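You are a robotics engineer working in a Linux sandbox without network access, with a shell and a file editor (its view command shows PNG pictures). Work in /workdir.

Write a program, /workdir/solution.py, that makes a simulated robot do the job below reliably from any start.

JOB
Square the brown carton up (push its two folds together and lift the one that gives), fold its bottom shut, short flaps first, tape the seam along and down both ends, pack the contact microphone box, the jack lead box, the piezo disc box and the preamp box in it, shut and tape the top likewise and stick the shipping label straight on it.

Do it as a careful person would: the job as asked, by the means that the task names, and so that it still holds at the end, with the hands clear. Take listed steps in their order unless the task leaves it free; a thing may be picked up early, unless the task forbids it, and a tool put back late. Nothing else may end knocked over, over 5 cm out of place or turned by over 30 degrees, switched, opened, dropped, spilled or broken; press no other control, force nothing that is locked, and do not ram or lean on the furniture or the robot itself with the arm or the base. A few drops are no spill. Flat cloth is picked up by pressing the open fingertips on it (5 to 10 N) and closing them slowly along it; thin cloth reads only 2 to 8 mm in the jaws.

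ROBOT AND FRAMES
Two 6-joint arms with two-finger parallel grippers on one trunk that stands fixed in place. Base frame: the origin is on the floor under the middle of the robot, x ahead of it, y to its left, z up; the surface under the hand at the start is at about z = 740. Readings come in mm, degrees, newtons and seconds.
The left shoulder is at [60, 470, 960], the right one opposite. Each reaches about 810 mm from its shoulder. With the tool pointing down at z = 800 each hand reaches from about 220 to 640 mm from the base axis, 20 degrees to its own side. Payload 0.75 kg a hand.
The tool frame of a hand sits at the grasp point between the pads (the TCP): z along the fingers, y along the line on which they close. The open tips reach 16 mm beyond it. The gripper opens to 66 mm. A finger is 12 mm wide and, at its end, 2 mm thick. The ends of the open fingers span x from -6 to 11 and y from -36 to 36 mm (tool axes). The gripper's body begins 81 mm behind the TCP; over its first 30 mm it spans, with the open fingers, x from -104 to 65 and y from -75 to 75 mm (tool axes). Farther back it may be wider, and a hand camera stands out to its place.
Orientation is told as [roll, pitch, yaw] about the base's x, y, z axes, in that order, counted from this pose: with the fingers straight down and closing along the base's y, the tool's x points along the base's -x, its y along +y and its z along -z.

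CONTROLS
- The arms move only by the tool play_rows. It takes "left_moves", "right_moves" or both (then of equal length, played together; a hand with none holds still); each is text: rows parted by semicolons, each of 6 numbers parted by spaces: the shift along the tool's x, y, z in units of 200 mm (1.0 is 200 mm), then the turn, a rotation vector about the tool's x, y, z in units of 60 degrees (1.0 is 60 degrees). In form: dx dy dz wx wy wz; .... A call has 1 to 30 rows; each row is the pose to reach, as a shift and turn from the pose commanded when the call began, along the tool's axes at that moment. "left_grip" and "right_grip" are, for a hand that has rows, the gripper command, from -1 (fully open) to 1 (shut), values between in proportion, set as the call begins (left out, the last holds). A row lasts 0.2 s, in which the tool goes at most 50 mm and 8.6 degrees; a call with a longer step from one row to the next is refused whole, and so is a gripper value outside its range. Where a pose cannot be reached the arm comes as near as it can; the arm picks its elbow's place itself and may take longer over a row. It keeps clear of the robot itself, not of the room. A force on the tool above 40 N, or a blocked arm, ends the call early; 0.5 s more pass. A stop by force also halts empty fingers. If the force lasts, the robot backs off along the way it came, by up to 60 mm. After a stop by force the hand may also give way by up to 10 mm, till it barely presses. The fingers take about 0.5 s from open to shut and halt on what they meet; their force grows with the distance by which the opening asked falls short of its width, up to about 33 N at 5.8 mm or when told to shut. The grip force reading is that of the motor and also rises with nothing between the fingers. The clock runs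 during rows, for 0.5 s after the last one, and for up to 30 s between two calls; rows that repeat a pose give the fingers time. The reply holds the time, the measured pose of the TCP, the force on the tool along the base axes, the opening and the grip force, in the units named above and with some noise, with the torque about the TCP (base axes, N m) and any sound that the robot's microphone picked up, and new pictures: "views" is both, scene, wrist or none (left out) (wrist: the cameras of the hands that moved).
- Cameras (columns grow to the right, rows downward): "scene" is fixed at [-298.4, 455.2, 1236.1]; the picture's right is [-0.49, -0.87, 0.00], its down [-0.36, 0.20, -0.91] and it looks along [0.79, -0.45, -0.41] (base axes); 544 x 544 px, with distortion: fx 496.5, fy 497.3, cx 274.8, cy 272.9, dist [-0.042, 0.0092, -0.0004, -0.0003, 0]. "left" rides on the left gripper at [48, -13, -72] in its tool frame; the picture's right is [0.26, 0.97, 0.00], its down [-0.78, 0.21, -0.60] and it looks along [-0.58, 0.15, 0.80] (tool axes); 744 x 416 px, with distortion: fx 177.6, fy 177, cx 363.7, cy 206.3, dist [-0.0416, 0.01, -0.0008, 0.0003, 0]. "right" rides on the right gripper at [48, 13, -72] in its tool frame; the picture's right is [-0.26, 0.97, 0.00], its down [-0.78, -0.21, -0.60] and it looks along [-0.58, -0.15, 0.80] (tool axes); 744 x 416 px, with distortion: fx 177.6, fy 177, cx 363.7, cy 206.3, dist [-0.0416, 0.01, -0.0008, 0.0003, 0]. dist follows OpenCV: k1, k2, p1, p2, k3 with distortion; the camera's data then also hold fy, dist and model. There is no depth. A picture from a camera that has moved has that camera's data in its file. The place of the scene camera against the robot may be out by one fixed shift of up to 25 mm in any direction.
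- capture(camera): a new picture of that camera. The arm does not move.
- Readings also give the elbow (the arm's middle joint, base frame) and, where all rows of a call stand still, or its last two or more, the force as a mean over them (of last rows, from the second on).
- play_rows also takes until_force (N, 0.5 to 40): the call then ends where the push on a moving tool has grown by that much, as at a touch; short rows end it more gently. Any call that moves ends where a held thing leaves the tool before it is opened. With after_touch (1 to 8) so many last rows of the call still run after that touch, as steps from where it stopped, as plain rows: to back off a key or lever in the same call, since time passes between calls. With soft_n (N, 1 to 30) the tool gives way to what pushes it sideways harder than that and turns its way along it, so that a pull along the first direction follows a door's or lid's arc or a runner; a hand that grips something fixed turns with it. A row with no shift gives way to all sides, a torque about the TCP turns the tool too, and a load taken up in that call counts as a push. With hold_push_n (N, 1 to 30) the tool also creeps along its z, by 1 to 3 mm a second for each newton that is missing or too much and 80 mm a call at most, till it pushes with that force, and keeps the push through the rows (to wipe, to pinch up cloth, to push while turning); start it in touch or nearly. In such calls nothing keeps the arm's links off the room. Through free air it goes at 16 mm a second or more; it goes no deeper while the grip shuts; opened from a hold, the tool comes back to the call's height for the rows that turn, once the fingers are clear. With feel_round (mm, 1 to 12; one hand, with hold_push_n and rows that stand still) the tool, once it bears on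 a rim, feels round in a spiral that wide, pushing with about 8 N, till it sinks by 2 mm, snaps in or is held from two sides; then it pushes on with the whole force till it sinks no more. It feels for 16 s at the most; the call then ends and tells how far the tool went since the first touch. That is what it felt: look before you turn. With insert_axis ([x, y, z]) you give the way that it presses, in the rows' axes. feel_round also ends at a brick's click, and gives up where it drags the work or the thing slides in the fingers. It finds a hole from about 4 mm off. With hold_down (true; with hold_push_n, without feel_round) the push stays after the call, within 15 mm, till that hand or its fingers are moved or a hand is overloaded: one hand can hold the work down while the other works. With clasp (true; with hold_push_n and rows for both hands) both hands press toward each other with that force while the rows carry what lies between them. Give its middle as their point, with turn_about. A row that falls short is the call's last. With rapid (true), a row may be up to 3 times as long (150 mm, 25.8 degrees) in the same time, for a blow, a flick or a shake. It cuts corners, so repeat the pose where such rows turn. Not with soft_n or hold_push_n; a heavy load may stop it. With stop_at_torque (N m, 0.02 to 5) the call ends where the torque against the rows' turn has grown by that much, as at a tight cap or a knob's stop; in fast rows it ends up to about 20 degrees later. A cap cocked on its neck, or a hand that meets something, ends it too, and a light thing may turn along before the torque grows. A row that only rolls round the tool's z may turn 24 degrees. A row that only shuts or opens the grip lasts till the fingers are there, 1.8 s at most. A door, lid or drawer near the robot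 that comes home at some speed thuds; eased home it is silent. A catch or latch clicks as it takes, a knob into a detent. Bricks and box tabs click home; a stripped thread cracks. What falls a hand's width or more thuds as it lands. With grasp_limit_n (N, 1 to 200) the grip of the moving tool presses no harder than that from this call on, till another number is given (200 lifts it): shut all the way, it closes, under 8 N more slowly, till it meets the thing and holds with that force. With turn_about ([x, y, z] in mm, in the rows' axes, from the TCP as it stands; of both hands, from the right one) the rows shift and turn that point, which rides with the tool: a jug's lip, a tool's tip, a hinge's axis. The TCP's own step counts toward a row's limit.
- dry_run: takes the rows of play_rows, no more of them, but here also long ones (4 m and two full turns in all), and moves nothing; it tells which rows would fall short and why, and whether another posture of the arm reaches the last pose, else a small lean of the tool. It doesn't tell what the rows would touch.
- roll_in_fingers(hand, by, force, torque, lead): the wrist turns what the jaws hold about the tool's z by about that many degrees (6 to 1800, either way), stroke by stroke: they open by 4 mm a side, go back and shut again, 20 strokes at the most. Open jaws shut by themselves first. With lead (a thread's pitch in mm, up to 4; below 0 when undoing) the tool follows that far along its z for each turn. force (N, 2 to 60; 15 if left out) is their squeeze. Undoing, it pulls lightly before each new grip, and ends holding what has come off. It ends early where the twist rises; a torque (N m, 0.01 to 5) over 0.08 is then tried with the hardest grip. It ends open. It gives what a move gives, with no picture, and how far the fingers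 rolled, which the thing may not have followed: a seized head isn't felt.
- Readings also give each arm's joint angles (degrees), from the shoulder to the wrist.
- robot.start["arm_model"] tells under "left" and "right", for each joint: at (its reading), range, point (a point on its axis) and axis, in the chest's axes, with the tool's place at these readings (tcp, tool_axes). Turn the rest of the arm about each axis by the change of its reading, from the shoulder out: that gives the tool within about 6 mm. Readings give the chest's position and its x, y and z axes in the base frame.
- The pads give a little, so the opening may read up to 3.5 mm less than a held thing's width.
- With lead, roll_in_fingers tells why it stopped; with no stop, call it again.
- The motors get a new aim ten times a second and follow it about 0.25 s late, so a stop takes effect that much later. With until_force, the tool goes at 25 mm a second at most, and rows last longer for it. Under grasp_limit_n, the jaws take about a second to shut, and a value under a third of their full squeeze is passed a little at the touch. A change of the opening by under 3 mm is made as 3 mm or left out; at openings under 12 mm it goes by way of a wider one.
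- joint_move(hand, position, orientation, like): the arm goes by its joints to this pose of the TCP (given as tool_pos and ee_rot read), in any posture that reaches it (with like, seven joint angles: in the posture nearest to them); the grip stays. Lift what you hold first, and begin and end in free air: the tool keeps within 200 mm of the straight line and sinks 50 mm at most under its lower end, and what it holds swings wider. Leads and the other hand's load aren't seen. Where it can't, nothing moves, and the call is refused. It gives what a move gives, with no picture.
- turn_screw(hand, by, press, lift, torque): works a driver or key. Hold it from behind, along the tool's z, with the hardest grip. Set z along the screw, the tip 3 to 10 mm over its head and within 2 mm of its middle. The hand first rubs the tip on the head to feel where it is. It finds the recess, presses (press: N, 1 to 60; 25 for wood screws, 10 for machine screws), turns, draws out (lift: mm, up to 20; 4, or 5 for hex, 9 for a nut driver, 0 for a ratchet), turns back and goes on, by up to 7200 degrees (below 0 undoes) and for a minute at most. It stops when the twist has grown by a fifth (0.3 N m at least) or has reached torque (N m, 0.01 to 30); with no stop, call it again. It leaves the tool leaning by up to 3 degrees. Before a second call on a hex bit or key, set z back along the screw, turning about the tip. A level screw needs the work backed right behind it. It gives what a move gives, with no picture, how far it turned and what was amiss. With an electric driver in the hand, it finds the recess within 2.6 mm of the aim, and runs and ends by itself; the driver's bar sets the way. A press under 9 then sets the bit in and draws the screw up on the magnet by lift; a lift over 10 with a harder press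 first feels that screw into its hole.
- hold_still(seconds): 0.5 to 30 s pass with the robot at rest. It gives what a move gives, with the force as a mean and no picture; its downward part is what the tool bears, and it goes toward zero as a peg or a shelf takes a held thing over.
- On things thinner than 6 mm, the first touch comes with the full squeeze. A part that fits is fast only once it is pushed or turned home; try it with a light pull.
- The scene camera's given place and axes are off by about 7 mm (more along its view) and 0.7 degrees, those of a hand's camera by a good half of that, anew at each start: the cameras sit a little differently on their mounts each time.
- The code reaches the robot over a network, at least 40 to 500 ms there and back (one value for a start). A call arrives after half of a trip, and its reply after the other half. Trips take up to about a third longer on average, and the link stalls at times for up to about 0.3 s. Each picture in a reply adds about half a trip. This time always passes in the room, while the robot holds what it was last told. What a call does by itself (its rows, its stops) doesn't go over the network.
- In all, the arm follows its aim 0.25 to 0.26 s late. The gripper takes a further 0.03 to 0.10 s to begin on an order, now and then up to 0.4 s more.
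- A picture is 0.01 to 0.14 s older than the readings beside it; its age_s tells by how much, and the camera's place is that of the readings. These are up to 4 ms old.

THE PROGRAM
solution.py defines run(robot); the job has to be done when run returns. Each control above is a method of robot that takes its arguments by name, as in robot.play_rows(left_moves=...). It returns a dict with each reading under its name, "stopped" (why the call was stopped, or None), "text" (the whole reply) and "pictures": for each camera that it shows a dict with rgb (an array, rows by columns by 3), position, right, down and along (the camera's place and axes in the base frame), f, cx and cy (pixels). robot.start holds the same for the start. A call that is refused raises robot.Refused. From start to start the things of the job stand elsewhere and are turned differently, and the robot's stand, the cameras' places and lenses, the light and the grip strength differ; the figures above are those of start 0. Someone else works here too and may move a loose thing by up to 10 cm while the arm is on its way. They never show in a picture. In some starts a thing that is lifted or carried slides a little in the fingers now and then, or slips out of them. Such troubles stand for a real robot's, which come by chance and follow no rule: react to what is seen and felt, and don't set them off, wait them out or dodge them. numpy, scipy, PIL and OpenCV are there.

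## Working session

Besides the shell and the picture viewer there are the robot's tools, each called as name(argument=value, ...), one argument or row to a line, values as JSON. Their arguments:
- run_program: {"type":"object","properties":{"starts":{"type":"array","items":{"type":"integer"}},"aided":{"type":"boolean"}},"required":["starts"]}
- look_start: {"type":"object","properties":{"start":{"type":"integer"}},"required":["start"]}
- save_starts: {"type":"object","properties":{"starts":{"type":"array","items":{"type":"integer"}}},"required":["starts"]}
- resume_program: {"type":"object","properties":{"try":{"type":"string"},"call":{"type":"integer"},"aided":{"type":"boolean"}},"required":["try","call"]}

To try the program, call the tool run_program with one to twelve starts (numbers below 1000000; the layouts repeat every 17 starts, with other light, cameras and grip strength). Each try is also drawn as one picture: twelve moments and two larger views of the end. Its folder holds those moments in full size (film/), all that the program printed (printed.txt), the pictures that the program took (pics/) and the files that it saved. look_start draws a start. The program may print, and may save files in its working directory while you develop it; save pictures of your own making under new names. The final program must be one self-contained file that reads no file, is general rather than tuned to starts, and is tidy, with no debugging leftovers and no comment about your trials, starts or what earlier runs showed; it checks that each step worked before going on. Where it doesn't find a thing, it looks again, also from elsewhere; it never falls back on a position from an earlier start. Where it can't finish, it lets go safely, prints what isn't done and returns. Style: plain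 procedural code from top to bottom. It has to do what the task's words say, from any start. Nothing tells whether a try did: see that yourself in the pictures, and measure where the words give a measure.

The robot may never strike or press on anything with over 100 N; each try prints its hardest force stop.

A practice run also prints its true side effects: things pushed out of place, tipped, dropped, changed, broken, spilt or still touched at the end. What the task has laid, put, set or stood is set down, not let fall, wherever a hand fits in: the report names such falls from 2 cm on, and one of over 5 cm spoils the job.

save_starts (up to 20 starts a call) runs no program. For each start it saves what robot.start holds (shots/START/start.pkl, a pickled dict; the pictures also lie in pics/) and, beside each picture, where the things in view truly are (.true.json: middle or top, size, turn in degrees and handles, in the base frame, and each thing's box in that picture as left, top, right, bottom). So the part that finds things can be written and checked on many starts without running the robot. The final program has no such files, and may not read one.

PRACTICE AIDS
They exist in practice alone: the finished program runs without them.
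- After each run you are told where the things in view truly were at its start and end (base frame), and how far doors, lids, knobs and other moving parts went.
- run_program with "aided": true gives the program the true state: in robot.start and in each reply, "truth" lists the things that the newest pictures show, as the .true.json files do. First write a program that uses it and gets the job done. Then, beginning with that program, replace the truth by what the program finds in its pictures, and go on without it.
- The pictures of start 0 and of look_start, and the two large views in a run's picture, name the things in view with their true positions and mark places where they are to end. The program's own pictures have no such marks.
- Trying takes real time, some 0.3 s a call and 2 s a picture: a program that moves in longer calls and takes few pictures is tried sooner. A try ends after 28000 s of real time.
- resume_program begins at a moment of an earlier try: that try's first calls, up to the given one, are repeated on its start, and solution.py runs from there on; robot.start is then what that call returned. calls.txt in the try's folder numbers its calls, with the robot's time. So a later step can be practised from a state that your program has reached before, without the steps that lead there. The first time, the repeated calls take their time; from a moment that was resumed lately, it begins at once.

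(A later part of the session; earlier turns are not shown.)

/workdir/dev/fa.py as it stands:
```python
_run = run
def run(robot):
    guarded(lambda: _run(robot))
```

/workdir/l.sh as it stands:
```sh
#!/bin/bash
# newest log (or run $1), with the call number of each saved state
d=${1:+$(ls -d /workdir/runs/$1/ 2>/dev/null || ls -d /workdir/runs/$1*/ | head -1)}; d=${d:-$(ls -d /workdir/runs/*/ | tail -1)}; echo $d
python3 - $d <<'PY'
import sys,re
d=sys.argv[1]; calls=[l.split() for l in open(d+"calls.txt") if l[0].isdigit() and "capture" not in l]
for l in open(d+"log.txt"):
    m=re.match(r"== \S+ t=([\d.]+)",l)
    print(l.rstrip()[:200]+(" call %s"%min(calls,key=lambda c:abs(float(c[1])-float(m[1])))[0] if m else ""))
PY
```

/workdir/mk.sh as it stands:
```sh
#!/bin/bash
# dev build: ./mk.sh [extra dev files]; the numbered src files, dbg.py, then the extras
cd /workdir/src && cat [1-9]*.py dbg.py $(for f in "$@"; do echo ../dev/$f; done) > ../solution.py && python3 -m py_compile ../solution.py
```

resume_program(
  try="099_start45",
  call=158,
  aided=true,
)

```text
start 45: the program ran to its end; ended at 474 s after 60 calls; force stops 0; side effects: pk carton back bottom is still touched; pk carton front bottom is still touched; picture: runs/104_start45/film.png
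truly, at the start (base frame, mm): brown carton middle [425.0, -15.0, 742.0], turned -90.0 degrees; contact microphone box middle [569.0, 289.0, 767.0], turned 34.0 degrees; brown carton inside top [382.0, -15.0, 818.0], turned -90.0 degrees; jack lead box middle [399.0, 316.0, 765.0], turned -99.0 degrees; piezo disc box middle [532.0, 163.0, 763.0], turned 10.0 degrees; preamp box middle [399.0, 230.0, 766.0], turned -67.0 degrees; shipping label middle [428.0, -527.0, 815.0], turned -97.0 degrees; brown carton back bottom flap middle [338.0, -165.0, 751.0], turned to 0.0 degrees (shut 90.0, open 0.0); brown carton front bottom flap middle [338.0, -15.0, 742.0], turned to 0.0 degrees (shut 90.0, open 0.0); brown carton back wall middle [425.0, -165.0, 751.0], turned to 178.0 degrees (shut 90.0, open 0.0); brown carton left bottom flap middle [342.0, 15.0, 748.0], turned to 0.0 degrees (shut 90.0, open 0.0); order board middle [452.0, 248.0, 744.0], turned -81.0 degrees; brown carton left wall middle [425.0, 15.0, 748.0], turned to 2.0 degrees (shut 90.0, open 0.0); brown carton back top flap middle [511.0, -165.0, 751.0], turned to 0.0 degrees (shut 90.0, open 0.0); brown carton front top flap middle [511.0, -15.0, 742.0], turned to 0.0 degrees (shut 90.0, open 0.0); brown carton left top flap middle [507.0, 15.0, 748.0], turned to 0.0 degrees (shut 90.0, open 0.0)
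truly, at the end (base frame, mm): brown carton middle [333.0, -106.0, 864.0], turned -36.0 degrees; contact microphone box middle [569.0, 289.0, 767.0], turned 34.0 degrees; brown carton inside top [378.0, -44.0, 906.0], turned -36.0 degrees; jack lead box middle [399.0, 316.0, 765.0], turned -99.0 degrees; piezo disc box middle [532.0, 163.0, 763.0], turned 10.0 degrees; preamp box middle [399.0, 230.0, 766.0], turned -67.0 degrees; shipping label middle [428.0, -527.0, 815.0], turned -97.0 degrees; brown carton left bottom flap middle [321.0, -1.0, 907.0], turned to 92.4 degrees (shut 90.0, open 0.0); brown carton back bottom flap middle [396.0, -9.0, 912.0], turned to 90.4 degrees (shut 90.0, open 0.0); brown carton front bottom flap middle [356.0, -75.0, 912.0], turned to 90.3 degrees (shut 90.0, open 0.0); brown carton left wall middle [289.0, 21.0, 864.0], turned to 92.4 degrees (shut 90.0, open 0.0); brown carton back wall middle [418.0, 22.0, 864.0], turned to 87.6 degrees (shut 90.0, open 0.0); brown carton right wall middle [462.0, -105.0, 864.0], turned to 92.4 degrees (shut 90.0, open 0.0); brown carton left top flap middle [288.0, 21.0, 782.0], turned to -1.3 degrees (shut 90.0, open 0.0); brown carton back top flap middle [417.0, 20.0, 778.0], turned to 3.1 degrees (shut 90.0, open 0.0); brown carton front top flap middle [334.0, -106.0, 778.0], turned to 1.5 degrees (shut 90.0, open 0.0)
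truly, parts that move: brown carton back bottom flap turns from 90 (shut) to 0 (open) degrees: 0 at the start, 0 to 90.4 on the way, 90.4 at the end; brown carton front bottom flap turns from 90 (shut) to 0 (open) degrees: 0 at the start, 0 to 90.3 on the way, 90.3 at the end; brown carton back wall turns from 90 (shut) to 0 (open) degrees: 178 at the start, 87.6 to 178 on the way, 87.6 at the end; brown carton left bottom flap turns from 90 (shut) to 0 (open) degrees: 0 at the start, 0 to 92.4 on the way, 92.4 at the end; brown carton left wall turns from 90 (shut) to 0 (open) degrees: 2 at the start, 2 to 92.4 on the way, 92.4 at the end; brown carton back top flap turns from 90 (shut) to 0 (open) degrees: 0 at the start, 0 to 3.2 on the way, 3.1 at the end; brown carton front top flap turns from 90 (shut) to 0 (open) degrees: 0 at the start, 0 to 1.9 on the way, 1.5 at the end; brown carton left top flap turns from 90 (shut) to 0 (open) degrees: 0 at the start, -1.3 to 0 on the way, -1.3 at the end
```

```bash
cd /workdir && cut -c1-300 runs/104_start45/log.txt
```

```text
loaded 099_start45/state_shut.pkl 0.03
  see#2 gun 0.92 [401,-387,772] phi 10
tilt 4 -1 slack 14
  see#4 gun 0.94 [401,-387,770] phi 10 tilt 0 || err [6, 3, 1] yaw -0 tilt 0
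gun t=376.7 | r [405,-386,764] off [0,0,0] F [1,0,3] w 22.1
  see#6 gun 0.77* [-2,1,-2] phi -0 tilt 23 || err [5, 5, 0] yaw -8 tilt 22
laid back t=394.9 | r [364,-434,767] off [-1,5,3] F [-2,-1,10] w 21.8
  see#8 gun 0.91 [359,-436,772] phi 19
  DRAG along -48
  see#10 gun 0.90 [359,-436,772] phi 19 tilt 0 || err [5, 3, 3] yaw -0 tilt 0
drag t=421.4 | r [315,-452,765] off [1,0,0] F [2,0,6] w 21.8
  see#12 gun 0.90 [400,-388,772] phi 9
tilt 4 -1 slack 14
  see#14 gun 0.92 [400,-387,770] phi 8 tilt 0 || err [6, 4, 1] yaw -1 tilt 0
gun t=445.7 | r [404,-387,764] off [1,0,-1] F [2,1,5] w 22.1
  see#16 gun 0.77* [-2,1,-2] phi -0 tilt 23 || err [6, 5, 0] yaw -7 tilt 23
taken t=449.9 | l [355,-21,932] off [1,5,-1] F [1,-1,12] w 66.0 | r [404,-388,912] off [0,-1,-3] F [2,0,-11] w 21.8
laid back t=460.8 | r [404,-389,766] off [1,-1,2] F [-4,0,12] w 21.9
  see#18 gun 0.91 [399,-391,772] phi 8
{'x': np.float64(400.7694166015982), 'y': np.float64(-386.7849925252099), 'z': np.float64(771.7192695601085), 'phi': np.float64(9.829365681785603), 'roll': 0, 'pitch': 0}
```

```bash
cd /workdir && ./mk.sh fa.py && cat s.sh
```

```text
#!/bin/bash
# one-line digest of each log of a run
cd /workdir
for d in runs/$1*; do r=$(basename $d); echo -n "$r: "; ./l.sh $r | grep -E "^==|tails|FAILED|DROPPED|MOVED|unseen|!!|Error" | grep -v "held thing left the tool; the commanded" | sed -E -e 's/^== ([^ ]*) t=[0-9.]* call ([0-9]*)/\1:\2/; s/^ +//' | cut -c1-110 | tr '\n' ' ' | cut -c1-${2:-700}; echo; done
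```

run_program(
  starts=[40,41,42,45,18,19,20,21,22,26,30,31],
  aided=true,
)

```text
start 40: the program ran to its end; ended at 1278 s after 717 calls; force stops 0; side effects: none; picture: runs/105_start40/film.png
truly, at the start (base frame, mm): brown carton middle [424.0, 85.0, 742.0], turned -90.0 degrees; contact microphone box middle [520.0, 455.0, 763.0], turned 92.0 degrees; brown carton inside top [382.0, 85.0, 818.0], turned -90.0 degrees; jack lead box middle [394.0, 381.0, 765.0], turned 175.0 degrees; piezo disc box middle [557.0, 289.0, 763.0], turned -170.0 degrees; preamp box middle [310.0, 347.0, 766.0], turned 160.0 degrees; shipping label middle [437.0, -427.0, 815.0], turned -81.0 degrees; brown carton back bottom flap middle [338.0, -65.0, 751.0], turned to 0.0 degrees (shut 90.0, open 0.0); order board middle [452.0, 339.0, 744.0], turned -96.0 degrees; brown carton front bottom flap middle [338.0, 85.0, 742.0], turned to 0.0 degrees (shut 90.0, open 0.0); brown carton back wall middle [425.0, -65.0, 751.0], turned to 178.0 degrees (shut 90.0, open 0.0); brown carton left bottom flap middle [342.0, 115.0, 748.0], turned to 0.0 degrees (shut 90.0, open 0.0); brown carton left wall middle [424.0, 115.0, 748.0], turned to 2.0 degrees (shut 90.0, open 0.0); brown carton back top flap middle [511.0, -65.0, 751.0], turned to 0.0 degrees (shut 90.0, open 0.0); brown carton front top flap middle [511.0, 85.0, 742.0], turned to 0.0 degrees (shut 90.0, open 0.0); brown carton left top flap middle [507.0, 115.0, 748.0], turned to 0.0 degrees (shut 90.0, open 0.0)
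truly, at the end (base frame, mm): brown carton middle [428.0, 19.0, 790.0], turned -40.0 degrees; shipping label middle [362.0, -69.0, 840.0], turned 51.0 degrees; label feeder middle [462.0, -423.0, 777.0], turned -81.0 degrees; red tape gun middle [432.0, -251.0, 769.0], turned 8.0 degrees; order board middle [452.0, 339.0, 744.0], turned -96.0 degrees; brown carton back top flap middle [354.0, -69.0, 838.0], turned to 90.6 degrees (shut 90.0, open 0.0); brown carton right top flap middle [432.0, -84.0, 832.0], turned to 93.9 degrees (shut 90.0, open 0.0); brown carton back wall middle [330.0, -99.0, 790.0], turned to 89.9 degrees (shut 90.0, open 0.0); brown carton right wall middle [461.0, -108.0, 790.0], turned to 90.1 degrees (shut 90.0, open 0.0); brown carton front top flap middle [404.0, -10.0, 838.0], turned to 90.6 degrees (shut 90.0, open 0.0); brown carton left top flap middle [326.0, 4.0, 832.0], turned to 93.9 degrees (shut 90.0, open 0.0); brown carton left wall middle [297.0, 28.0, 790.0], turned to 90.1 degrees (shut 90.0, open 0.0)
truly, parts that move: brown carton back bottom flap turns from 90 (shut) to 0 (open) degrees: 0 at the start, -16 to 90.3 on the way, 90 at the end; brown carton front bottom flap turns from 90 (shut) to 0 (open) degrees: 0 at the start, -1.5 to 90.3 on the way, 90 at the end; brown carton back wall turns from 90 (shut) to 0 (open) degrees: 178 at the start, 45 to 178 on the way, 89.9 at the end; brown carton left bottom flap turns from 90 (shut) to 0 (open) degrees: 0 at the start, -0.3 to 150.9 on the way, 89.7 at the end; brown carton left wall turns from 90 (shut) to 0 (open) degrees: 2 at the start, 2 to 135 on the way, 90.1 at the end; brown carton back top flap turns from 90 (shut) to 0 (open) degrees: 0 at the start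, -52 to 90.7 on the way, 90.6 at the end; brown carton front top flap turns from 90 (shut) to 0 (open) degrees: 0 at the start, -53.7 to 90.7 on the way, 90.6 at the end; brown carton left top flap turns from 90 (shut) to 0 (open) degrees: 0 at the start, -2.1 to 157.2 on the way, 93.9 at the end
The carton is packed, taped and labelled.

start 41: the program ran to its end; ended at 1150 s after 679 calls; force stops 0; side effects: none; picture: runs/105_start41/film.png
truly, at the start (base frame, mm): brown carton middle [475.0, 35.0, 742.0], turned -90.0 degrees; contact microphone box middle [598.0, 330.0, 767.0], turned -19.0 degrees; brown carton inside top [432.0, 35.0, 818.0], turned -90.0 degrees; jack lead box middle [465.0, 425.0, 763.0], turned -5.0 degrees; piezo disc box middle [575.0, 223.0, 761.0], turned 104.0 degrees; preamp box middle [399.0, 298.0, 766.0], turned 124.0 degrees; shipping label middle [481.0, -467.0, 815.0], turned -92.0 degrees; order board middle [491.0, 316.0, 744.0], turned -77.0 degrees; brown carton left bottom flap middle [392.0, 65.0, 748.0], turned to 0.0 degrees (shut 90.0, open 0.0); brown carton left wall middle [475.0, 65.0, 748.0], turned to 2.0 degrees (shut 90.0, open 0.0); brown carton back bottom flap middle [388.0, -115.0, 751.0], turned to 0.0 degrees (shut 90.0, open 0.0); brown carton front bottom flap middle [388.0, 35.0, 742.0], turned to 0.0 degrees (shut 90.0, open 0.0); brown carton right bottom flap middle [392.0, -145.0, 744.0], turned to -0.0 degrees (shut 90.0, open 0.0); brown carton left top flap middle [557.0, 65.0, 748.0], turned to 0.0 degrees (shut 90.0, open 0.0); brown carton back wall middle [475.0, -115.0, 751.0], turned to 178.0 degrees (shut 90.0, open 0.0); brown carton front top flap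 middle [561.0, 35.0, 742.0], turned to 0.0 degrees (shut 90.0, open 0.0)
truly, at the end (base frame, mm): brown carton middle [429.0, 17.0, 790.0], turned -38.0 degrees; shipping label middle [357.0, -67.0, 840.0], turned 52.0 degrees; red tape gun middle [499.0, -319.0, 769.0], turned 7.0 degrees; order board middle [491.0, 316.0, 744.0], turned -77.0 degrees; brown carton back top flap middle [354.0, -71.0, 838.0], turned to 90.4 degrees (shut 90.0, open 0.0); brown carton back wall middle [330.0, -101.0, 790.0], turned to 88.2 degrees (shut 90.0, open 0.0); label feeder middle [507.0, -468.0, 777.0], turned -92.0 degrees; brown carton right top flap middle [434.0, -84.0, 832.0], turned to 93.7 degrees (shut 90.0, open 0.0); brown carton right wall middle [463.0, -109.0, 790.0], turned to 91.8 degrees (shut 90.0, open 0.0); brown carton front top flap middle [406.0, -13.0, 838.0], turned to 90.4 degrees (shut 90.0, open 0.0); brown carton back bottom flap middle [354.0, -71.0, 742.0], turned to 90.0 degrees (shut 90.0, open 0.0); brown carton left top flap middle [325.0, 0.0, 831.0], turned to 94.4 degrees (shut 90.0, open 0.0); brown carton left wall middle [296.0, 24.0, 790.0], turned to 91.8 degrees (shut 90.0, open 0.0); brown carton front bottom flap middle [406.0, -13.0, 742.0], turned to 90.0 degrees (shut 90.0, open 0.0)
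truly, parts that move: brown carton left bottom flap turns from 90 (shut) to 0 (open) degrees: 0 at the start, 0 to 149.3 on the way, 89.8 at the end; brown carton left wall turns from 90 (shut) to 0 (open) degrees: 2 at the start, 2 to 135 on the way, 91.8 at the end; brown carton back bottom flap turns from 90 (shut) to 0 (open) degrees: 0 at the start, -22.3 to 90.4 on the way, 90 at the end; brown carton front bottom flap turns from 90 (shut) to 0 (open) degrees: 0 at the start, -1.1 to 90.4 on the way, 90 at the end; brown carton right bottom flap turns from 90 (shut) to 0 (open) degrees: -0 at the start, -0.3 to 154 on the way, 89.7 at the end; brown carton left top flap turns from 90 (shut) to 0 (open) degrees: 0 at the start, -1.6 to 156.7 on the way, 94.4 at the end; brown carton back wall turns from 90 (shut) to 0 (open) degrees: 178 at the start, 45 to 178 on the way, 88.2 at the end; brown carton front top flap turns from 90 (shut) to 0 (open) degrees: 0 at the start, -53.8 to 90.5 on the way, 90.4 at the end
The carton is packed, taped and labelled.

start 42: the program ran to its end; ended at 1245 s after 697 calls; force stops 0; side effects: none; picture: runs/105_start42/film.png
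truly, at the start (base frame, mm): brown carton middle [425.0, 85.0, 742.0], turned -90.0 degrees; contact microphone box middle [528.0, 354.0, 767.0], turned 68.0 degrees; brown carton inside top [382.0, 85.0, 818.0], turned -90.0 degrees; jack lead box middle [383.0, 460.0, 765.0], turned 69.0 degrees; piezo disc box middle [608.0, 440.0, 759.0], turned 90.0 degrees; preamp box middle [375.0, 281.0, 766.0], turned -155.0 degrees; shipping label middle [420.0, -433.0, 815.0], turned -94.0 degrees; order board middle [443.0, 350.0, 744.0], turned -103.0 degrees; brown carton back bottom flap middle [338.0, -65.0, 751.0], turned to 0.0 degrees (shut 90.0, open 0.0); brown carton front bottom flap middle [338.0, 85.0, 742.0], turned to 0.0 degrees (shut 90.0, open 0.0); brown carton left bottom flap middle [342.0, 115.0, 748.0], turned to 0.0 degrees (shut 90.0, open 0.0); brown carton back wall middle [425.0, -65.0, 751.0], turned to 178.0 degrees (shut 90.0, open 0.0); brown carton left wall middle [425.0, 115.0, 748.0], turned to 2.0 degrees (shut 90.0, open 0.0); brown carton back top flap middle [511.0, -65.0, 751.0], turned to 0.0 degrees (shut 90.0, open 0.0); brown carton left top flap middle [507.0, 115.0, 748.0], turned to 0.0 degrees (shut 90.0, open 0.0); brown carton front top flap middle [511.0, 85.0, 742.0], turned to 0.0 degrees (shut 90.0, open 0.0)
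truly, at the end (base frame, mm): brown carton middle [425.0, 17.0, 790.0], turned -40.0 degrees; shipping label middle [351.0, -65.0, 840.0], turned 50.0 degrees; red tape gun middle [428.0, -271.0, 769.0], turned 6.0 degrees; label feeder middle [446.0, -435.0, 777.0], turned -94.0 degrees; order board middle [443.0, 350.0, 744.0], turned -103.0 degrees; brown carton back top flap middle [350.0, -70.0, 838.0], turned to 90.5 degrees (shut 90.0, open 0.0); brown carton right top flap middle [427.0, -86.0, 832.0], turned to 93.7 degrees (shut 90.0, open 0.0); brown carton back wall middle [325.0, -99.0, 790.0], turned to 89.9 degrees (shut 90.0, open 0.0); brown carton right wall middle [456.0, -110.0, 790.0], turned to 90.1 degrees (shut 90.0, open 0.0); brown carton left top flap middle [322.0, 3.0, 832.0], turned to 93.8 degrees (shut 90.0, open 0.0); brown carton front top flap middle [400.0, -12.0, 838.0], turned to 90.5 degrees (shut 90.0, open 0.0); brown carton left wall middle [293.0, 28.0, 790.0], turned to 90.1 degrees (shut 90.0, open 0.0)
truly, parts that move: brown carton back bottom flap turns from 90 (shut) to 0 (open) degrees: 0 at the start, -21.3 to 90.5 on the way, 90.2 at the end; brown carton front bottom flap turns from 90 (shut) to 0 (open) degrees: 0 at the start, -1.5 to 90.5 on the way, 90.1 at the end; brown carton left bottom flap turns from 90 (shut) to 0 (open) degrees: 0 at the start, 0 to 153.9 on the way, 89.9 at the end; brown carton back wall turns from 90 (shut) to 0 (open) degrees: 178 at the start, 45.1 to 178 on the way, 89.9 at the end; brown carton left wall turns from 90 (shut) to 0 (open) degrees: 2 at the start, 2 to 134.9 on the way, 90.1 at the end; brown carton back top flap turns from 90 (shut) to 0 (open) degrees: 0 at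 the start, -53.1 to 90.7 on the way, 90.5 at the end; brown carton left top flap turns from 90 (shut) to 0 (open) degrees: 0 at the start, -1.7 to 153.6 on the way, 93.8 at the end; brown carton front top flap turns from 90 (shut) to 0 (open) degrees: 0 at the start, -54.1 to 90.7 on the way, 90.5 at the end
The carton is packed, taped and labelled.

start 45: the program ran to its end; ended at 1213 s after 675 calls; force stops 0; side effects: none; picture: runs/105_start45/film.png
truly, at the start (base frame, mm): brown carton middle [425.0, -15.0, 742.0], turned -90.0 degrees; contact microphone box middle [569.0, 289.0, 767.0], turned 34.0 degrees; brown carton inside top [382.0, -15.0, 818.0], turned -90.0 degrees; jack lead box middle [399.0, 316.0, 765.0], turned -99.0 degrees; piezo disc box middle [532.0, 163.0, 763.0], turned 10.0 degrees; preamp box middle [399.0, 230.0, 766.0], turned -67.0 degrees; shipping label middle [428.0, -527.0, 815.0], turned -97.0 degrees; brown carton back bottom flap middle [338.0, -165.0, 751.0], turned to 0.0 degrees (shut 90.0, open 0.0); brown carton front bottom flap middle [338.0, -15.0, 742.0], turned to 0.0 degrees (shut 90.0, open 0.0); brown carton back wall middle [425.0, -165.0, 751.0], turned to 178.0 degrees (shut 90.0, open 0.0); brown carton left bottom flap middle [342.0, 15.0, 748.0], turned to 0.0 degrees (shut 90.0, open 0.0); order board middle [452.0, 248.0, 744.0], turned -81.0 degrees; brown carton left wall middle [425.0, 15.0, 748.0], turned to 2.0 degrees (shut 90.0, open 0.0); brown carton back top flap middle [511.0, -165.0, 751.0], turned to 0.0 degrees (shut 90.0, open 0.0); brown carton front top flap middle [511.0, -15.0, 742.0], turned to 0.0 degrees (shut 90.0, open 0.0); brown carton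 left top flap middle [507.0, 15.0, 748.0], turned to 0.0 degrees (shut 90.0, open 0.0)
truly, at the end (base frame, mm): brown carton middle [428.0, 19.0, 790.0], turned -38.0 degrees; shipping label middle [360.0, -69.0, 840.0], turned 54.0 degrees; red tape gun middle [440.0, -370.0, 769.0], turned 8.0 degrees; order board middle [452.0, 248.0, 744.0], turned -81.0 degrees; brown carton back top flap middle [355.0, -71.0, 838.0], turned to 90.4 degrees (shut 90.0, open 0.0); brown carton back wall middle [332.0, -101.0, 790.0], turned to 89.0 degrees (shut 90.0, open 0.0); brown carton right top flap middle [435.0, -83.0, 833.0], turned to 91.9 degrees (shut 90.0, open 0.0); label feeder middle [454.0, -530.0, 777.0], turned -96.0 degrees; brown carton right wall middle [464.0, -107.0, 790.0], turned to 91.0 degrees (shut 90.0, open 0.0); brown carton front top flap middle [405.0, -11.0, 838.0], turned to 90.4 degrees (shut 90.0, open 0.0); brown carton left top flap middle [325.0, 1.0, 833.0], turned to 92.2 degrees (shut 90.0, open 0.0); brown carton left wall middle [295.0, 25.0, 790.0], turned to 91.0 degrees (shut 90.0, open 0.0)
truly, parts that move: brown carton back bottom flap turns from 90 (shut) to 0 (open) degrees: 0 at the start, -23.8 to 90.4 on the way, 90.2 at the end; brown carton front bottom flap turns from 90 (shut) to 0 (open) degrees: 0 at the start, -1.4 to 90.4 on the way, 90.2 at the end; brown carton back wall turns from 90 (shut) to 0 (open) degrees: 178 at the start, 45 to 178 on the way, 89 at the end; brown carton left bottom flap turns from 90 (shut) to 0 (open) degrees: 0 at the start, 0 to 148 on the way, 89.8 at the end; brown carton left wall turns from 90 (shut) to 0 (open) degrees: 2 at the start, 2 to 135 on the way, 91 at the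 end; brown carton back top flap turns from 90 (shut) to 0 (open) degrees: 0 at the start, -53.1 to 90.4 on the way, 90.4 at the end; brown carton front top flap turns from 90 (shut) to 0 (open) degrees: 0 at the start, -54.2 to 90.5 on the way, 90.4 at the end; brown carton left top flap turns from 90 (shut) to 0 (open) degrees: 0 at the start, -1.3 to 153.9 on the way, 92.2 at the end
The carton is packed, taped and labelled.

start 18: the program ran to its end; ended at 1466 s after 731 calls; force stops 0; side effects: none; picture: runs/105_start18/film.png
truly, at the start (base frame, mm): brown carton middle [475.0, 35.0, 742.0], turned -90.0 degrees; contact microphone box middle [589.0, 403.0, 766.0], turned 26.0 degrees; brown carton inside top [432.0, 35.0, 818.0], turned -90.0 degrees; jack lead box middle [510.0, 260.0, 765.0], turned 84.0 degrees; piezo disc box middle [629.0, 251.0, 760.0], turned -130.0 degrees; preamp box middle [358.0, 365.0, 766.0], turned 18.0 degrees; shipping label middle [500.0, -476.0, 815.0], turned -92.0 degrees; order board middle [466.0, 313.0, 744.0], turned -99.0 degrees; brown carton left bottom flap middle [392.0, 65.0, 748.0], turned to 0.0 degrees (shut 90.0, open 0.0); brown carton back bottom flap middle [388.0, -115.0, 751.0], turned to 0.0 degrees (shut 90.0, open 0.0); brown carton left wall middle [475.0, 65.0, 748.0], turned to 2.0 degrees (shut 90.0, open 0.0); brown carton front bottom flap middle [388.0, 35.0, 742.0], turned to 0.0 degrees (shut 90.0, open 0.0); brown carton back wall middle [475.0, -115.0, 751.0], turned to 178.0 degrees (shut 90.0, open 0.0); brown carton left top flap middle [557.0, 65.0, 748.0], turned to 0.0 degrees (shut 90.0, open 0.0); brown carton front top flap middle [561.0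, 35.0, 742.0], turned to 0.0 degrees (shut 90.0, open 0.0); brown carton back top flap middle [561.0, -115.0, 751.0], turned to 0.0 degrees (shut 90.0, open 0.0)
truly, at the end (base frame, mm): brown carton middle [434.0, 24.0, 790.0], turned -41.0 degrees; shipping label middle [361.0, -61.0, 840.0], turned 51.0 degrees; order board middle [466.0, 313.0, 744.0], turned -99.0 degrees; red tape gun middle [484.0, -312.0, 769.0], turned 9.0 degrees; brown carton back top flap middle [359.0, -64.0, 838.0], turned to 90.4 degrees (shut 90.0, open 0.0); brown carton right top flap middle [436.0, -79.0, 833.0], turned to 91.9 degrees (shut 90.0, open 0.0); brown carton back wall middle [334.0, -93.0, 790.0], turned to 90.0 degrees (shut 90.0, open 0.0); label feeder middle [526.0, -477.0, 777.0], turned -92.0 degrees; brown carton right wall middle [465.0, -104.0, 790.0], turned to 90.0 degrees (shut 90.0, open 0.0); brown carton left top flap middle [331.0, 10.0, 832.0], turned to 93.0 degrees (shut 90.0, open 0.0); brown carton front top flap middle [409.0, -5.0, 838.0], turned to 90.4 degrees (shut 90.0, open 0.0); brown carton left wall middle [302.0, 35.0, 790.0], turned to 90.0 degrees (shut 90.0, open 0.0)
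truly, parts that move: brown carton left bottom flap turns from 90 (shut) to 0 (open) degrees: 0 at the start, -2 to 151.1 on the way, 89.7 at the end; brown carton back bottom flap turns from 90 (shut) to 0 (open) degrees: 0 at the start, -21.5 to 90.4 on the way, 90 at the end; brown carton left wall turns from 90 (shut) to 0 (open) degrees: 2 at the start, 2 to 135 on the way, 90 at the end; brown carton front bottom flap turns from 90 (shut) to 0 (open) degrees: 0 at the start, -1 to 90.4 on the way, 90 at the end; brown carton back wall turns from 90 (shut) to 0 (open) degrees: 178 at the start, 45 to 178 on the way, 90 at the end; brown carton left top flap turns from 90 (shut) to 0 (open) degrees: 0 at the start, -1.8 to 158.5 on the way, 93 at the end; brown carton front top flap turns from 90 (shut) to 0 (open) degrees: 0 at the start, -53.4 to 90.5 on the way, 90.4 at the end; brown carton back top flap turns from 90 (shut) to 0 (open) degrees: 0 at the start, -52.1 to 90.5 on the way, 90.4 at the end
The carton is packed, taped and labelled.

start 19: the program ran to its end; ended at 1261 s after 712 calls; force stops 0; side effects: none; picture: runs/105_start19/film.png
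truly, at the start (base frame, mm): brown carton middle [475.0, 85.0, 742.0], turned -90.0 degrees; contact microphone box middle [626.0, 345.0, 767.0], turned 122.0 degrees; brown carton inside top [432.0, 85.0, 818.0], turned -90.0 degrees; jack lead box middle [378.0, 418.0, 765.0], turned 158.0 degrees; piezo disc box middle [503.0, 290.0, 763.0], turned -22.0 degrees; preamp box middle [370.0, 242.0, 762.0], turned 78.0 degrees; shipping label middle [504.0, -426.0, 815.0], turned -98.0 degrees; brown carton back bottom flap middle [388.0, -65.0, 751.0], turned to 0.0 degrees (shut 90.0, open 0.0); brown carton right bottom flap middle [392.0, -95.0, 744.0], turned to -0.0 degrees (shut 90.0, open 0.0); brown carton back wall middle [475.0, -65.0, 751.0], turned to 178.0 degrees (shut 90.0, open 0.0); brown carton left bottom flap middle [392.0, 115.0, 748.0], turned to 0.0 degrees (shut 90.0, open 0.0); order board middle [503.0, 354.0, 744.0], turned -93.0 degrees; brown carton front bottom flap middle [388.0, 85.0, 742.0], turned to 0.0 degrees (shut 90.0, open 0.0); brown carton left wall middle [475.0, 115.0, 748.0], turned to 2.0 degrees (shut 90.0, open 0.0); brown carton back top flap middle [561.0, -65.0, 751.0], turned to 0.0 degrees (shut 90.0, open 0.0); red tape gun middle [498.0, -258.0, 769.0], turned 6.0 degrees
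truly, at the end (base frame, mm): brown carton middle [430.0, 30.0, 790.0], turned -39.0 degrees; shipping label middle [356.0, -54.0, 840.0], turned 53.0 degrees; red tape gun middle [495.0, -257.0, 769.0], turned 5.0 degrees; order board middle [503.0, 354.0, 744.0], turned -93.0 degrees; label feeder middle [530.0, -430.0, 777.0], turned -98.0 degrees; brown carton back top flap middle [354.0, -58.0, 838.0], turned to 90.4 degrees (shut 90.0, open 0.0); brown carton right top flap middle [433.0, -71.0, 832.0], turned to 93.2 degrees (shut 90.0, open 0.0); brown carton back wall middle [330.0, -87.0, 790.0], turned to 88.6 degrees (shut 90.0, open 0.0); brown carton right wall middle [462.0, -96.0, 790.0], turned to 91.4 degrees (shut 90.0, open 0.0); brown carton left top flap middle [326.0, 14.0, 833.0], turned to 92.4 degrees (shut 90.0, open 0.0); brown carton left wall middle [297.0, 39.0, 790.0], turned to 91.4 degrees (shut 90.0, open 0.0); brown carton front top flap middle [405.0, 0.0, 838.0], turned to 90.4 degrees (shut 90.0, open 0.0); brown carton back bottom flap middle [354.0, -58.0, 742.0], turned to 90.0 degrees (shut 90.0, open 0.0)
truly, parts that move: brown carton back bottom flap turns from 90 (shut) to 0 (open) degrees: 0 at the start, -21.8 to 90.6 on the way, 90 at the end; brown carton right bottom flap turns from 90 (shut) to 0 (open) degrees: -0 at the start, -0.8 to 156.9 on the way, 89.7 at the end; brown carton back wall turns from 90 (shut) to 0 (open) degrees: 178 at the start, 45 to 178 on the way, 88.6 at the end; brown carton left bottom flap turns from 90 (shut) to 0 (open) degrees: 0 at the start, -0.4 to 160.2 on the way, 89.9 at the end; brown carton front bottom flap turns from 90 (shut) to 0 (open) degrees: 0 at the start,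 -0.1 to 90.4 on the way, 90 at the end; brown carton left wall turns from 90 (shut) to 0 (open) degrees: 2 at the start, 2 to 135 on the way, 91.4 at the end; brown carton back top flap turns from 90 (shut) to 0 (open) degrees: 0 at the start, -52.9 to 90.4 on the way, 90.4 at the end; brown carton left top flap turns from 90 (shut) to 0 (open) degrees: 0 at the start, -1.5 to 154.1 on the way, 92.4 at the end
The carton is packed, taped and labelled.

start 20: the program ran to its end; ended at 1237 s after 697 calls; force stops 0; side effects: none; picture: runs/105_start20/film.png
truly, at the start (base frame, mm): brown carton middle [424.0, 85.0, 742.0], turned -90.0 degrees; contact microphone box middle [596.0, 409.0, 767.0], turned -77.0 degrees; brown carton inside top [382.0, 85.0, 818.0], turned -90.0 degrees; jack lead box middle [487.0, 449.0, 765.0], turned -171.0 degrees; piezo disc box middle [566.0, 288.0, 763.0], turned -48.0 degrees; preamp box middle [464.0, 299.0, 766.0], turned 98.0 degrees; shipping label middle [448.0, -424.0, 815.0], turned -102.0 degrees; brown carton back bottom flap middle [338.0, -65.0, 751.0], turned to 0.0 degrees (shut 90.0, open 0.0); brown carton back wall middle [425.0, -65.0, 751.0], turned to 178.0 degrees (shut 90.0, open 0.0); order board middle [463.0, 355.0, 744.0], turned -84.0 degrees; brown carton front bottom flap middle [338.0, 85.0, 742.0], turned to 0.0 degrees (shut 90.0, open 0.0); brown carton back top flap middle [511.0, -65.0, 751.0], turned to 0.0 degrees (shut 90.0, open 0.0); brown carton left bottom flap middle [342.0, 115.0, 748.0], turned to 0.0 degrees (shut 90.0, open 0.0); brown carton left wall middle [424.0, 115.0, 748.0], turned to 2.0 degrees (shut 90.0, open 0.0); red tape gun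 middle [417.0, -259.0, 769.0], turned 11.0 degrees; brown carton front top flap middle [511.0, 85.0, 742.0], turned to 0.0 degrees (shut 90.0, open 0.0)
truly, at the end (base frame, mm): brown carton middle [426.0, 24.0, 790.0], turned -39.0 degrees; shipping label middle [360.0, -63.0, 840.0], turned 53.0 degrees; red tape gun middle [421.0, -260.0, 769.0], turned 10.0 degrees; label feeder middle [473.0, -429.0, 777.0], turned -102.0 degrees; order board middle [463.0, 355.0, 744.0], turned -84.0 degrees; brown carton back top flap middle [353.0, -65.0, 838.0], turned to 90.4 degrees (shut 90.0, open 0.0); brown carton right top flap middle [431.0, -78.0, 833.0], turned to 91.3 degrees (shut 90.0, open 0.0); brown carton back wall middle [329.0, -95.0, 790.0], turned to 89.9 degrees (shut 90.0, open 0.0); brown carton right wall middle [461.0, -103.0, 790.0], turned to 90.1 degrees (shut 90.0, open 0.0); brown carton left top flap middle [324.0, 8.0, 833.0], turned to 91.3 degrees (shut 90.0, open 0.0); brown carton front top flap middle [402.0, -5.0, 838.0], turned to 90.4 degrees (shut 90.0, open 0.0); brown carton left wall middle [294.0, 32.0, 790.0], turned to 90.1 degrees (shut 90.0, open 0.0)
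truly, parts that move: brown carton back bottom flap turns from 90 (shut) to 0 (open) degrees: 0 at the start, -24.9 to 90.7 on the way, 90.2 at the end; brown carton back wall turns from 90 (shut) to 0 (open) degrees: 178 at the start, 45 to 178 on the way, 89.9 at the end; brown carton front bottom flap turns from 90 (shut) to 0 (open) degrees: 0 at the start, -1.5 to 90.7 on the way, 90.2 at the end; brown carton back top flap turns from 90 (shut) to 0 (open) degrees: 0 at the start, -53.1 to 90.5 on the way, 90.4 at the end; brown carton left bottom flap turns from 90 (shut) to 0 (open) degrees: 0 at the start, -0.1 to 157 on the way, 90 at the end; brown carton left wall turns from 90 (shut) to 0 (open) degrees: 2 at the start, 2 to 135 on the way, 90.1 at the end; brown carton front top flap turns from 90 (shut) to 0 (open) degrees: 0 at the start, -54.1 to 90.5 on the way, 90.4 at the end; brown carton left top flap turns from 90 (shut) to 0 (open) degrees: 0 at the start, -1.4 to 151.9 on the way, 91.3 at the end
The carton is packed, taped and labelled.

start 21: the program ran to its end; ended at 1155 s after 677 calls; force stops 0; side effects: none; picture: runs/105_start21/film.png
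truly, at the start (base frame, mm): brown carton middle [425.0, 85.0, 742.0], turned -90.0 degrees; contact microphone box middle [535.0, 446.0, 767.0], turned 92.0 degrees; brown carton inside top [382.0, 85.0, 818.0], turned -90.0 degrees; jack lead box middle [384.0, 455.0, 765.0], turned 76.0 degrees; piezo disc box middle [552.0, 274.0, 763.0], turned -151.0 degrees; preamp box middle [358.0, 351.0, 766.0], turned -29.0 degrees; shipping label middle [425.0, -417.0, 815.0], turned -87.0 degrees; order board middle [426.0, 363.0, 744.0], turned -93.0 degrees; brown carton back bottom flap middle [338.0, -65.0, 751.0], turned to 0.0 degrees (shut 90.0, open 0.0); brown carton front bottom flap middle [338.0, 85.0, 742.0], turned to 0.0 degrees (shut 90.0, open 0.0); brown carton left bottom flap middle [342.0, 115.0, 748.0], turned to 0.0 degrees (shut 90.0, open 0.0); brown carton back wall middle [425.0, -65.0, 751.0], turned to 178.0 degrees (shut 90.0, open 0.0); brown carton left wall middle [425.0, 115.0, 748.0], turned to 2.0 degrees (shut 90.0, open 0.0); brown carton back top flap middle [511.0, -65.0, 751.0], turned to 0.0 degrees (shut 90.0, open 0.0); brown carton left top flap middle [507.0, 115.0, 748.0], turned to 0.0 degrees (shut 90.0, open 0.0); brown carton front top flap middle [511.0, 85.0, 742.0], turned to 0.0 degrees (shut 90.0, open 0.0)
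truly, at the end (base frame, mm): brown carton middle [426.0, 16.0, 790.0], turned -42.0 degrees; shipping label middle [352.0, -69.0, 840.0], turned 49.0 degrees; label feeder middle [451.0, -415.0, 777.0], turned -87.0 degrees; order board middle [426.0, 363.0, 744.0], turned -93.0 degrees; red tape gun middle [439.0, -261.0, 769.0], turned 11.0 degrees; brown carton back top flap middle [351.0, -71.0, 838.0], turned to 90.5 degrees (shut 90.0, open 0.0); brown carton right top flap middle [426.0, -88.0, 831.0], turned to 94.1 degrees (shut 90.0, open 0.0); brown carton back wall middle [325.0, -100.0, 790.0], turned to 91.3 degrees (shut 90.0, open 0.0); brown carton right wall middle [454.0, -113.0, 790.0], turned to 88.7 degrees (shut 90.0, open 0.0); brown carton left top flap middle [325.0, 5.0, 832.0], turned to 92.9 degrees (shut 90.0, open 0.0); brown carton front top flap middle [400.0, -12.0, 838.0], turned to 90.4 degrees (shut 90.0, open 0.0); brown carton left wall middle [296.0, 30.0, 790.0], turned to 88.7 degrees (shut 90.0, open 0.0)
truly, parts that move: brown carton back bottom flap turns from 90 (shut) to 0 (open) degrees: 0 at the start, -13.8 to 90.6 on the way, 90.2 at the end; brown carton front bottom flap turns from 90 (shut) to 0 (open) degrees: 0 at the start, -1.5 to 90.5 on the way, 90.2 at the end; brown carton left bottom flap turns from 90 (shut) to 0 (open) degrees: 0 at the start, 0 to 153.5 on the way, 89.9 at the end; brown carton back wall turns from 90 (shut) to 0 (open) degrees: 178 at the start, 45 to 178 on the way, 91.3 at the end; brown carton left wall turns from 90 (shut) to 0 (open) degrees: 2 at the start, 2 to 135 on the way, 88.7 at the end; brown carton back top flap turns from 90 (shut) to 0 (open) degrees: 0 at the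 start, -53.5 to 90.7 on the way, 90.5 at the end; brown carton left top flap turns from 90 (shut) to 0 (open) degrees: 0 at the start, -1.6 to 157.2 on the way, 92.9 at the end; brown carton front top flap turns from 90 (shut) to 0 (open) degrees: 0 at the start, -57.6 to 90.5 on the way, 90.4 at the end
The carton is packed, taped and labelled.

start 22: the program ran to its end; ended at 1720 s after 962 calls; force stops 0; side effects: none; picture: runs/105_start22/film.png
truly, at the start (base frame, mm): brown carton middle [425.0, 85.0, 742.0], turned -90.0 degrees; contact microphone box middle [535.0, 412.0, 767.0], turned -105.0 degrees; brown carton inside top [382.0, 85.0, 818.0], turned -90.0 degrees; jack lead box middle [349.0, 453.0, 763.0], turned 117.0 degrees; piezo disc box middle [431.0, 240.0, 762.0], turned -80.0 degrees; preamp box middle [400.0, 323.0, 766.0], turned -79.0 degrees; shipping label middle [445.0, -431.0, 815.0], turned -95.0 degrees; brown carton back bottom flap middle [338.0, -65.0, 751.0], turned to 0.0 degrees (shut 90.0, open 0.0); brown carton right bottom flap middle [342.0, -95.0, 744.0], turned to -0.0 degrees (shut 90.0, open 0.0); brown carton back wall middle [425.0, -65.0, 751.0], turned to 178.0 degrees (shut 90.0, open 0.0); brown carton back top flap middle [511.0, -65.0, 751.0], turned to 0.0 degrees (shut 90.0, open 0.0); brown carton front bottom flap middle [338.0, 85.0, 742.0], turned to 0.0 degrees (shut 90.0, open 0.0); order board middle [439.0, 347.0, 744.0], turned -88.0 degrees; brown carton left bottom flap middle [342.0, 115.0, 748.0], turned to 0.0 degrees (shut 90.0, open 0.0); brown carton left wall middle [425.0, 115.0, 748.0], turned to 2.0 degrees (shut 90.0, open 0.0); red tape gun middle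 [445.0, -257.0, 769.0], turned 6.0 degrees
truly, at the end (base frame, mm): brown carton middle [430.0, 21.0, 790.0], turned -39.0 degrees; shipping label middle [360.0, -65.0, 840.0], turned 52.0 degrees; order board middle [439.0, 347.0, 744.0], turned -88.0 degrees; red tape gun middle [448.0, -258.0, 769.0], turned 6.0 degrees; label feeder middle [471.0, -433.0, 777.0], turned -95.0 degrees; brown carton back top flap middle [354.0, -67.0, 838.0], turned to 90.5 degrees (shut 90.0, open 0.0); brown carton right top flap middle [434.0, -81.0, 832.0], turned to 93.4 degrees (shut 90.0, open 0.0); brown carton back wall middle [330.0, -96.0, 790.0], turned to 88.7 degrees (shut 90.0, open 0.0); brown carton right wall middle [463.0, -106.0, 790.0], turned to 91.3 degrees (shut 90.0, open 0.0); brown carton front top flap middle [406.0, -9.0, 838.0], turned to 90.4 degrees (shut 90.0, open 0.0); brown carton left top flap middle [326.0, 5.0, 831.0], turned to 94.2 degrees (shut 90.0, open 0.0); brown carton left wall middle [297.0, 30.0, 790.0], turned to 91.3 degrees (shut 90.0, open 0.0)
truly, parts that move: brown carton back bottom flap turns from 90 (shut) to 0 (open) degrees: 0 at the start, -20.4 to 90.6 on the way, 90.2 at the end; brown carton right bottom flap turns from 90 (shut) to 0 (open) degrees: -0 at the start, -0.2 to 154.1 on the way, 89.7 at the end; brown carton back wall turns from 90 (shut) to 0 (open) degrees: 178 at the start, 45 to 178 on the way, 88.7 at the end; brown carton back top flap turns from 90 (shut) to 0 (open) degrees: 0 at the start, -52 to 90.6 on the way, 90.5 at the end; brown carton front bottom flap turns from 90 (shut) to 0 (open) degrees: 0 at the start, -1.5 to 90.5 on the way, 90.2 at the end; brown carton left bottom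 flap turns from 90 (shut) to 0 (open) degrees: 0 at the start, -0.2 to 157.4 on the way, 89.9 at the end; brown carton left wall turns from 90 (shut) to 0 (open) degrees: 2 at the start, 2 to 135 on the way, 91.3 at the end; brown carton left top flap turns from 90 (shut) to 0 (open) degrees: 0 at the start, -1.7 to 156.4 on the way, 94.2 at the end
The carton is packed, taped and labelled.

start 26: the program ran to its end; ended at 1173 s after 711 calls; force stops 0; side effects: none; picture: runs/105_start26/film.png
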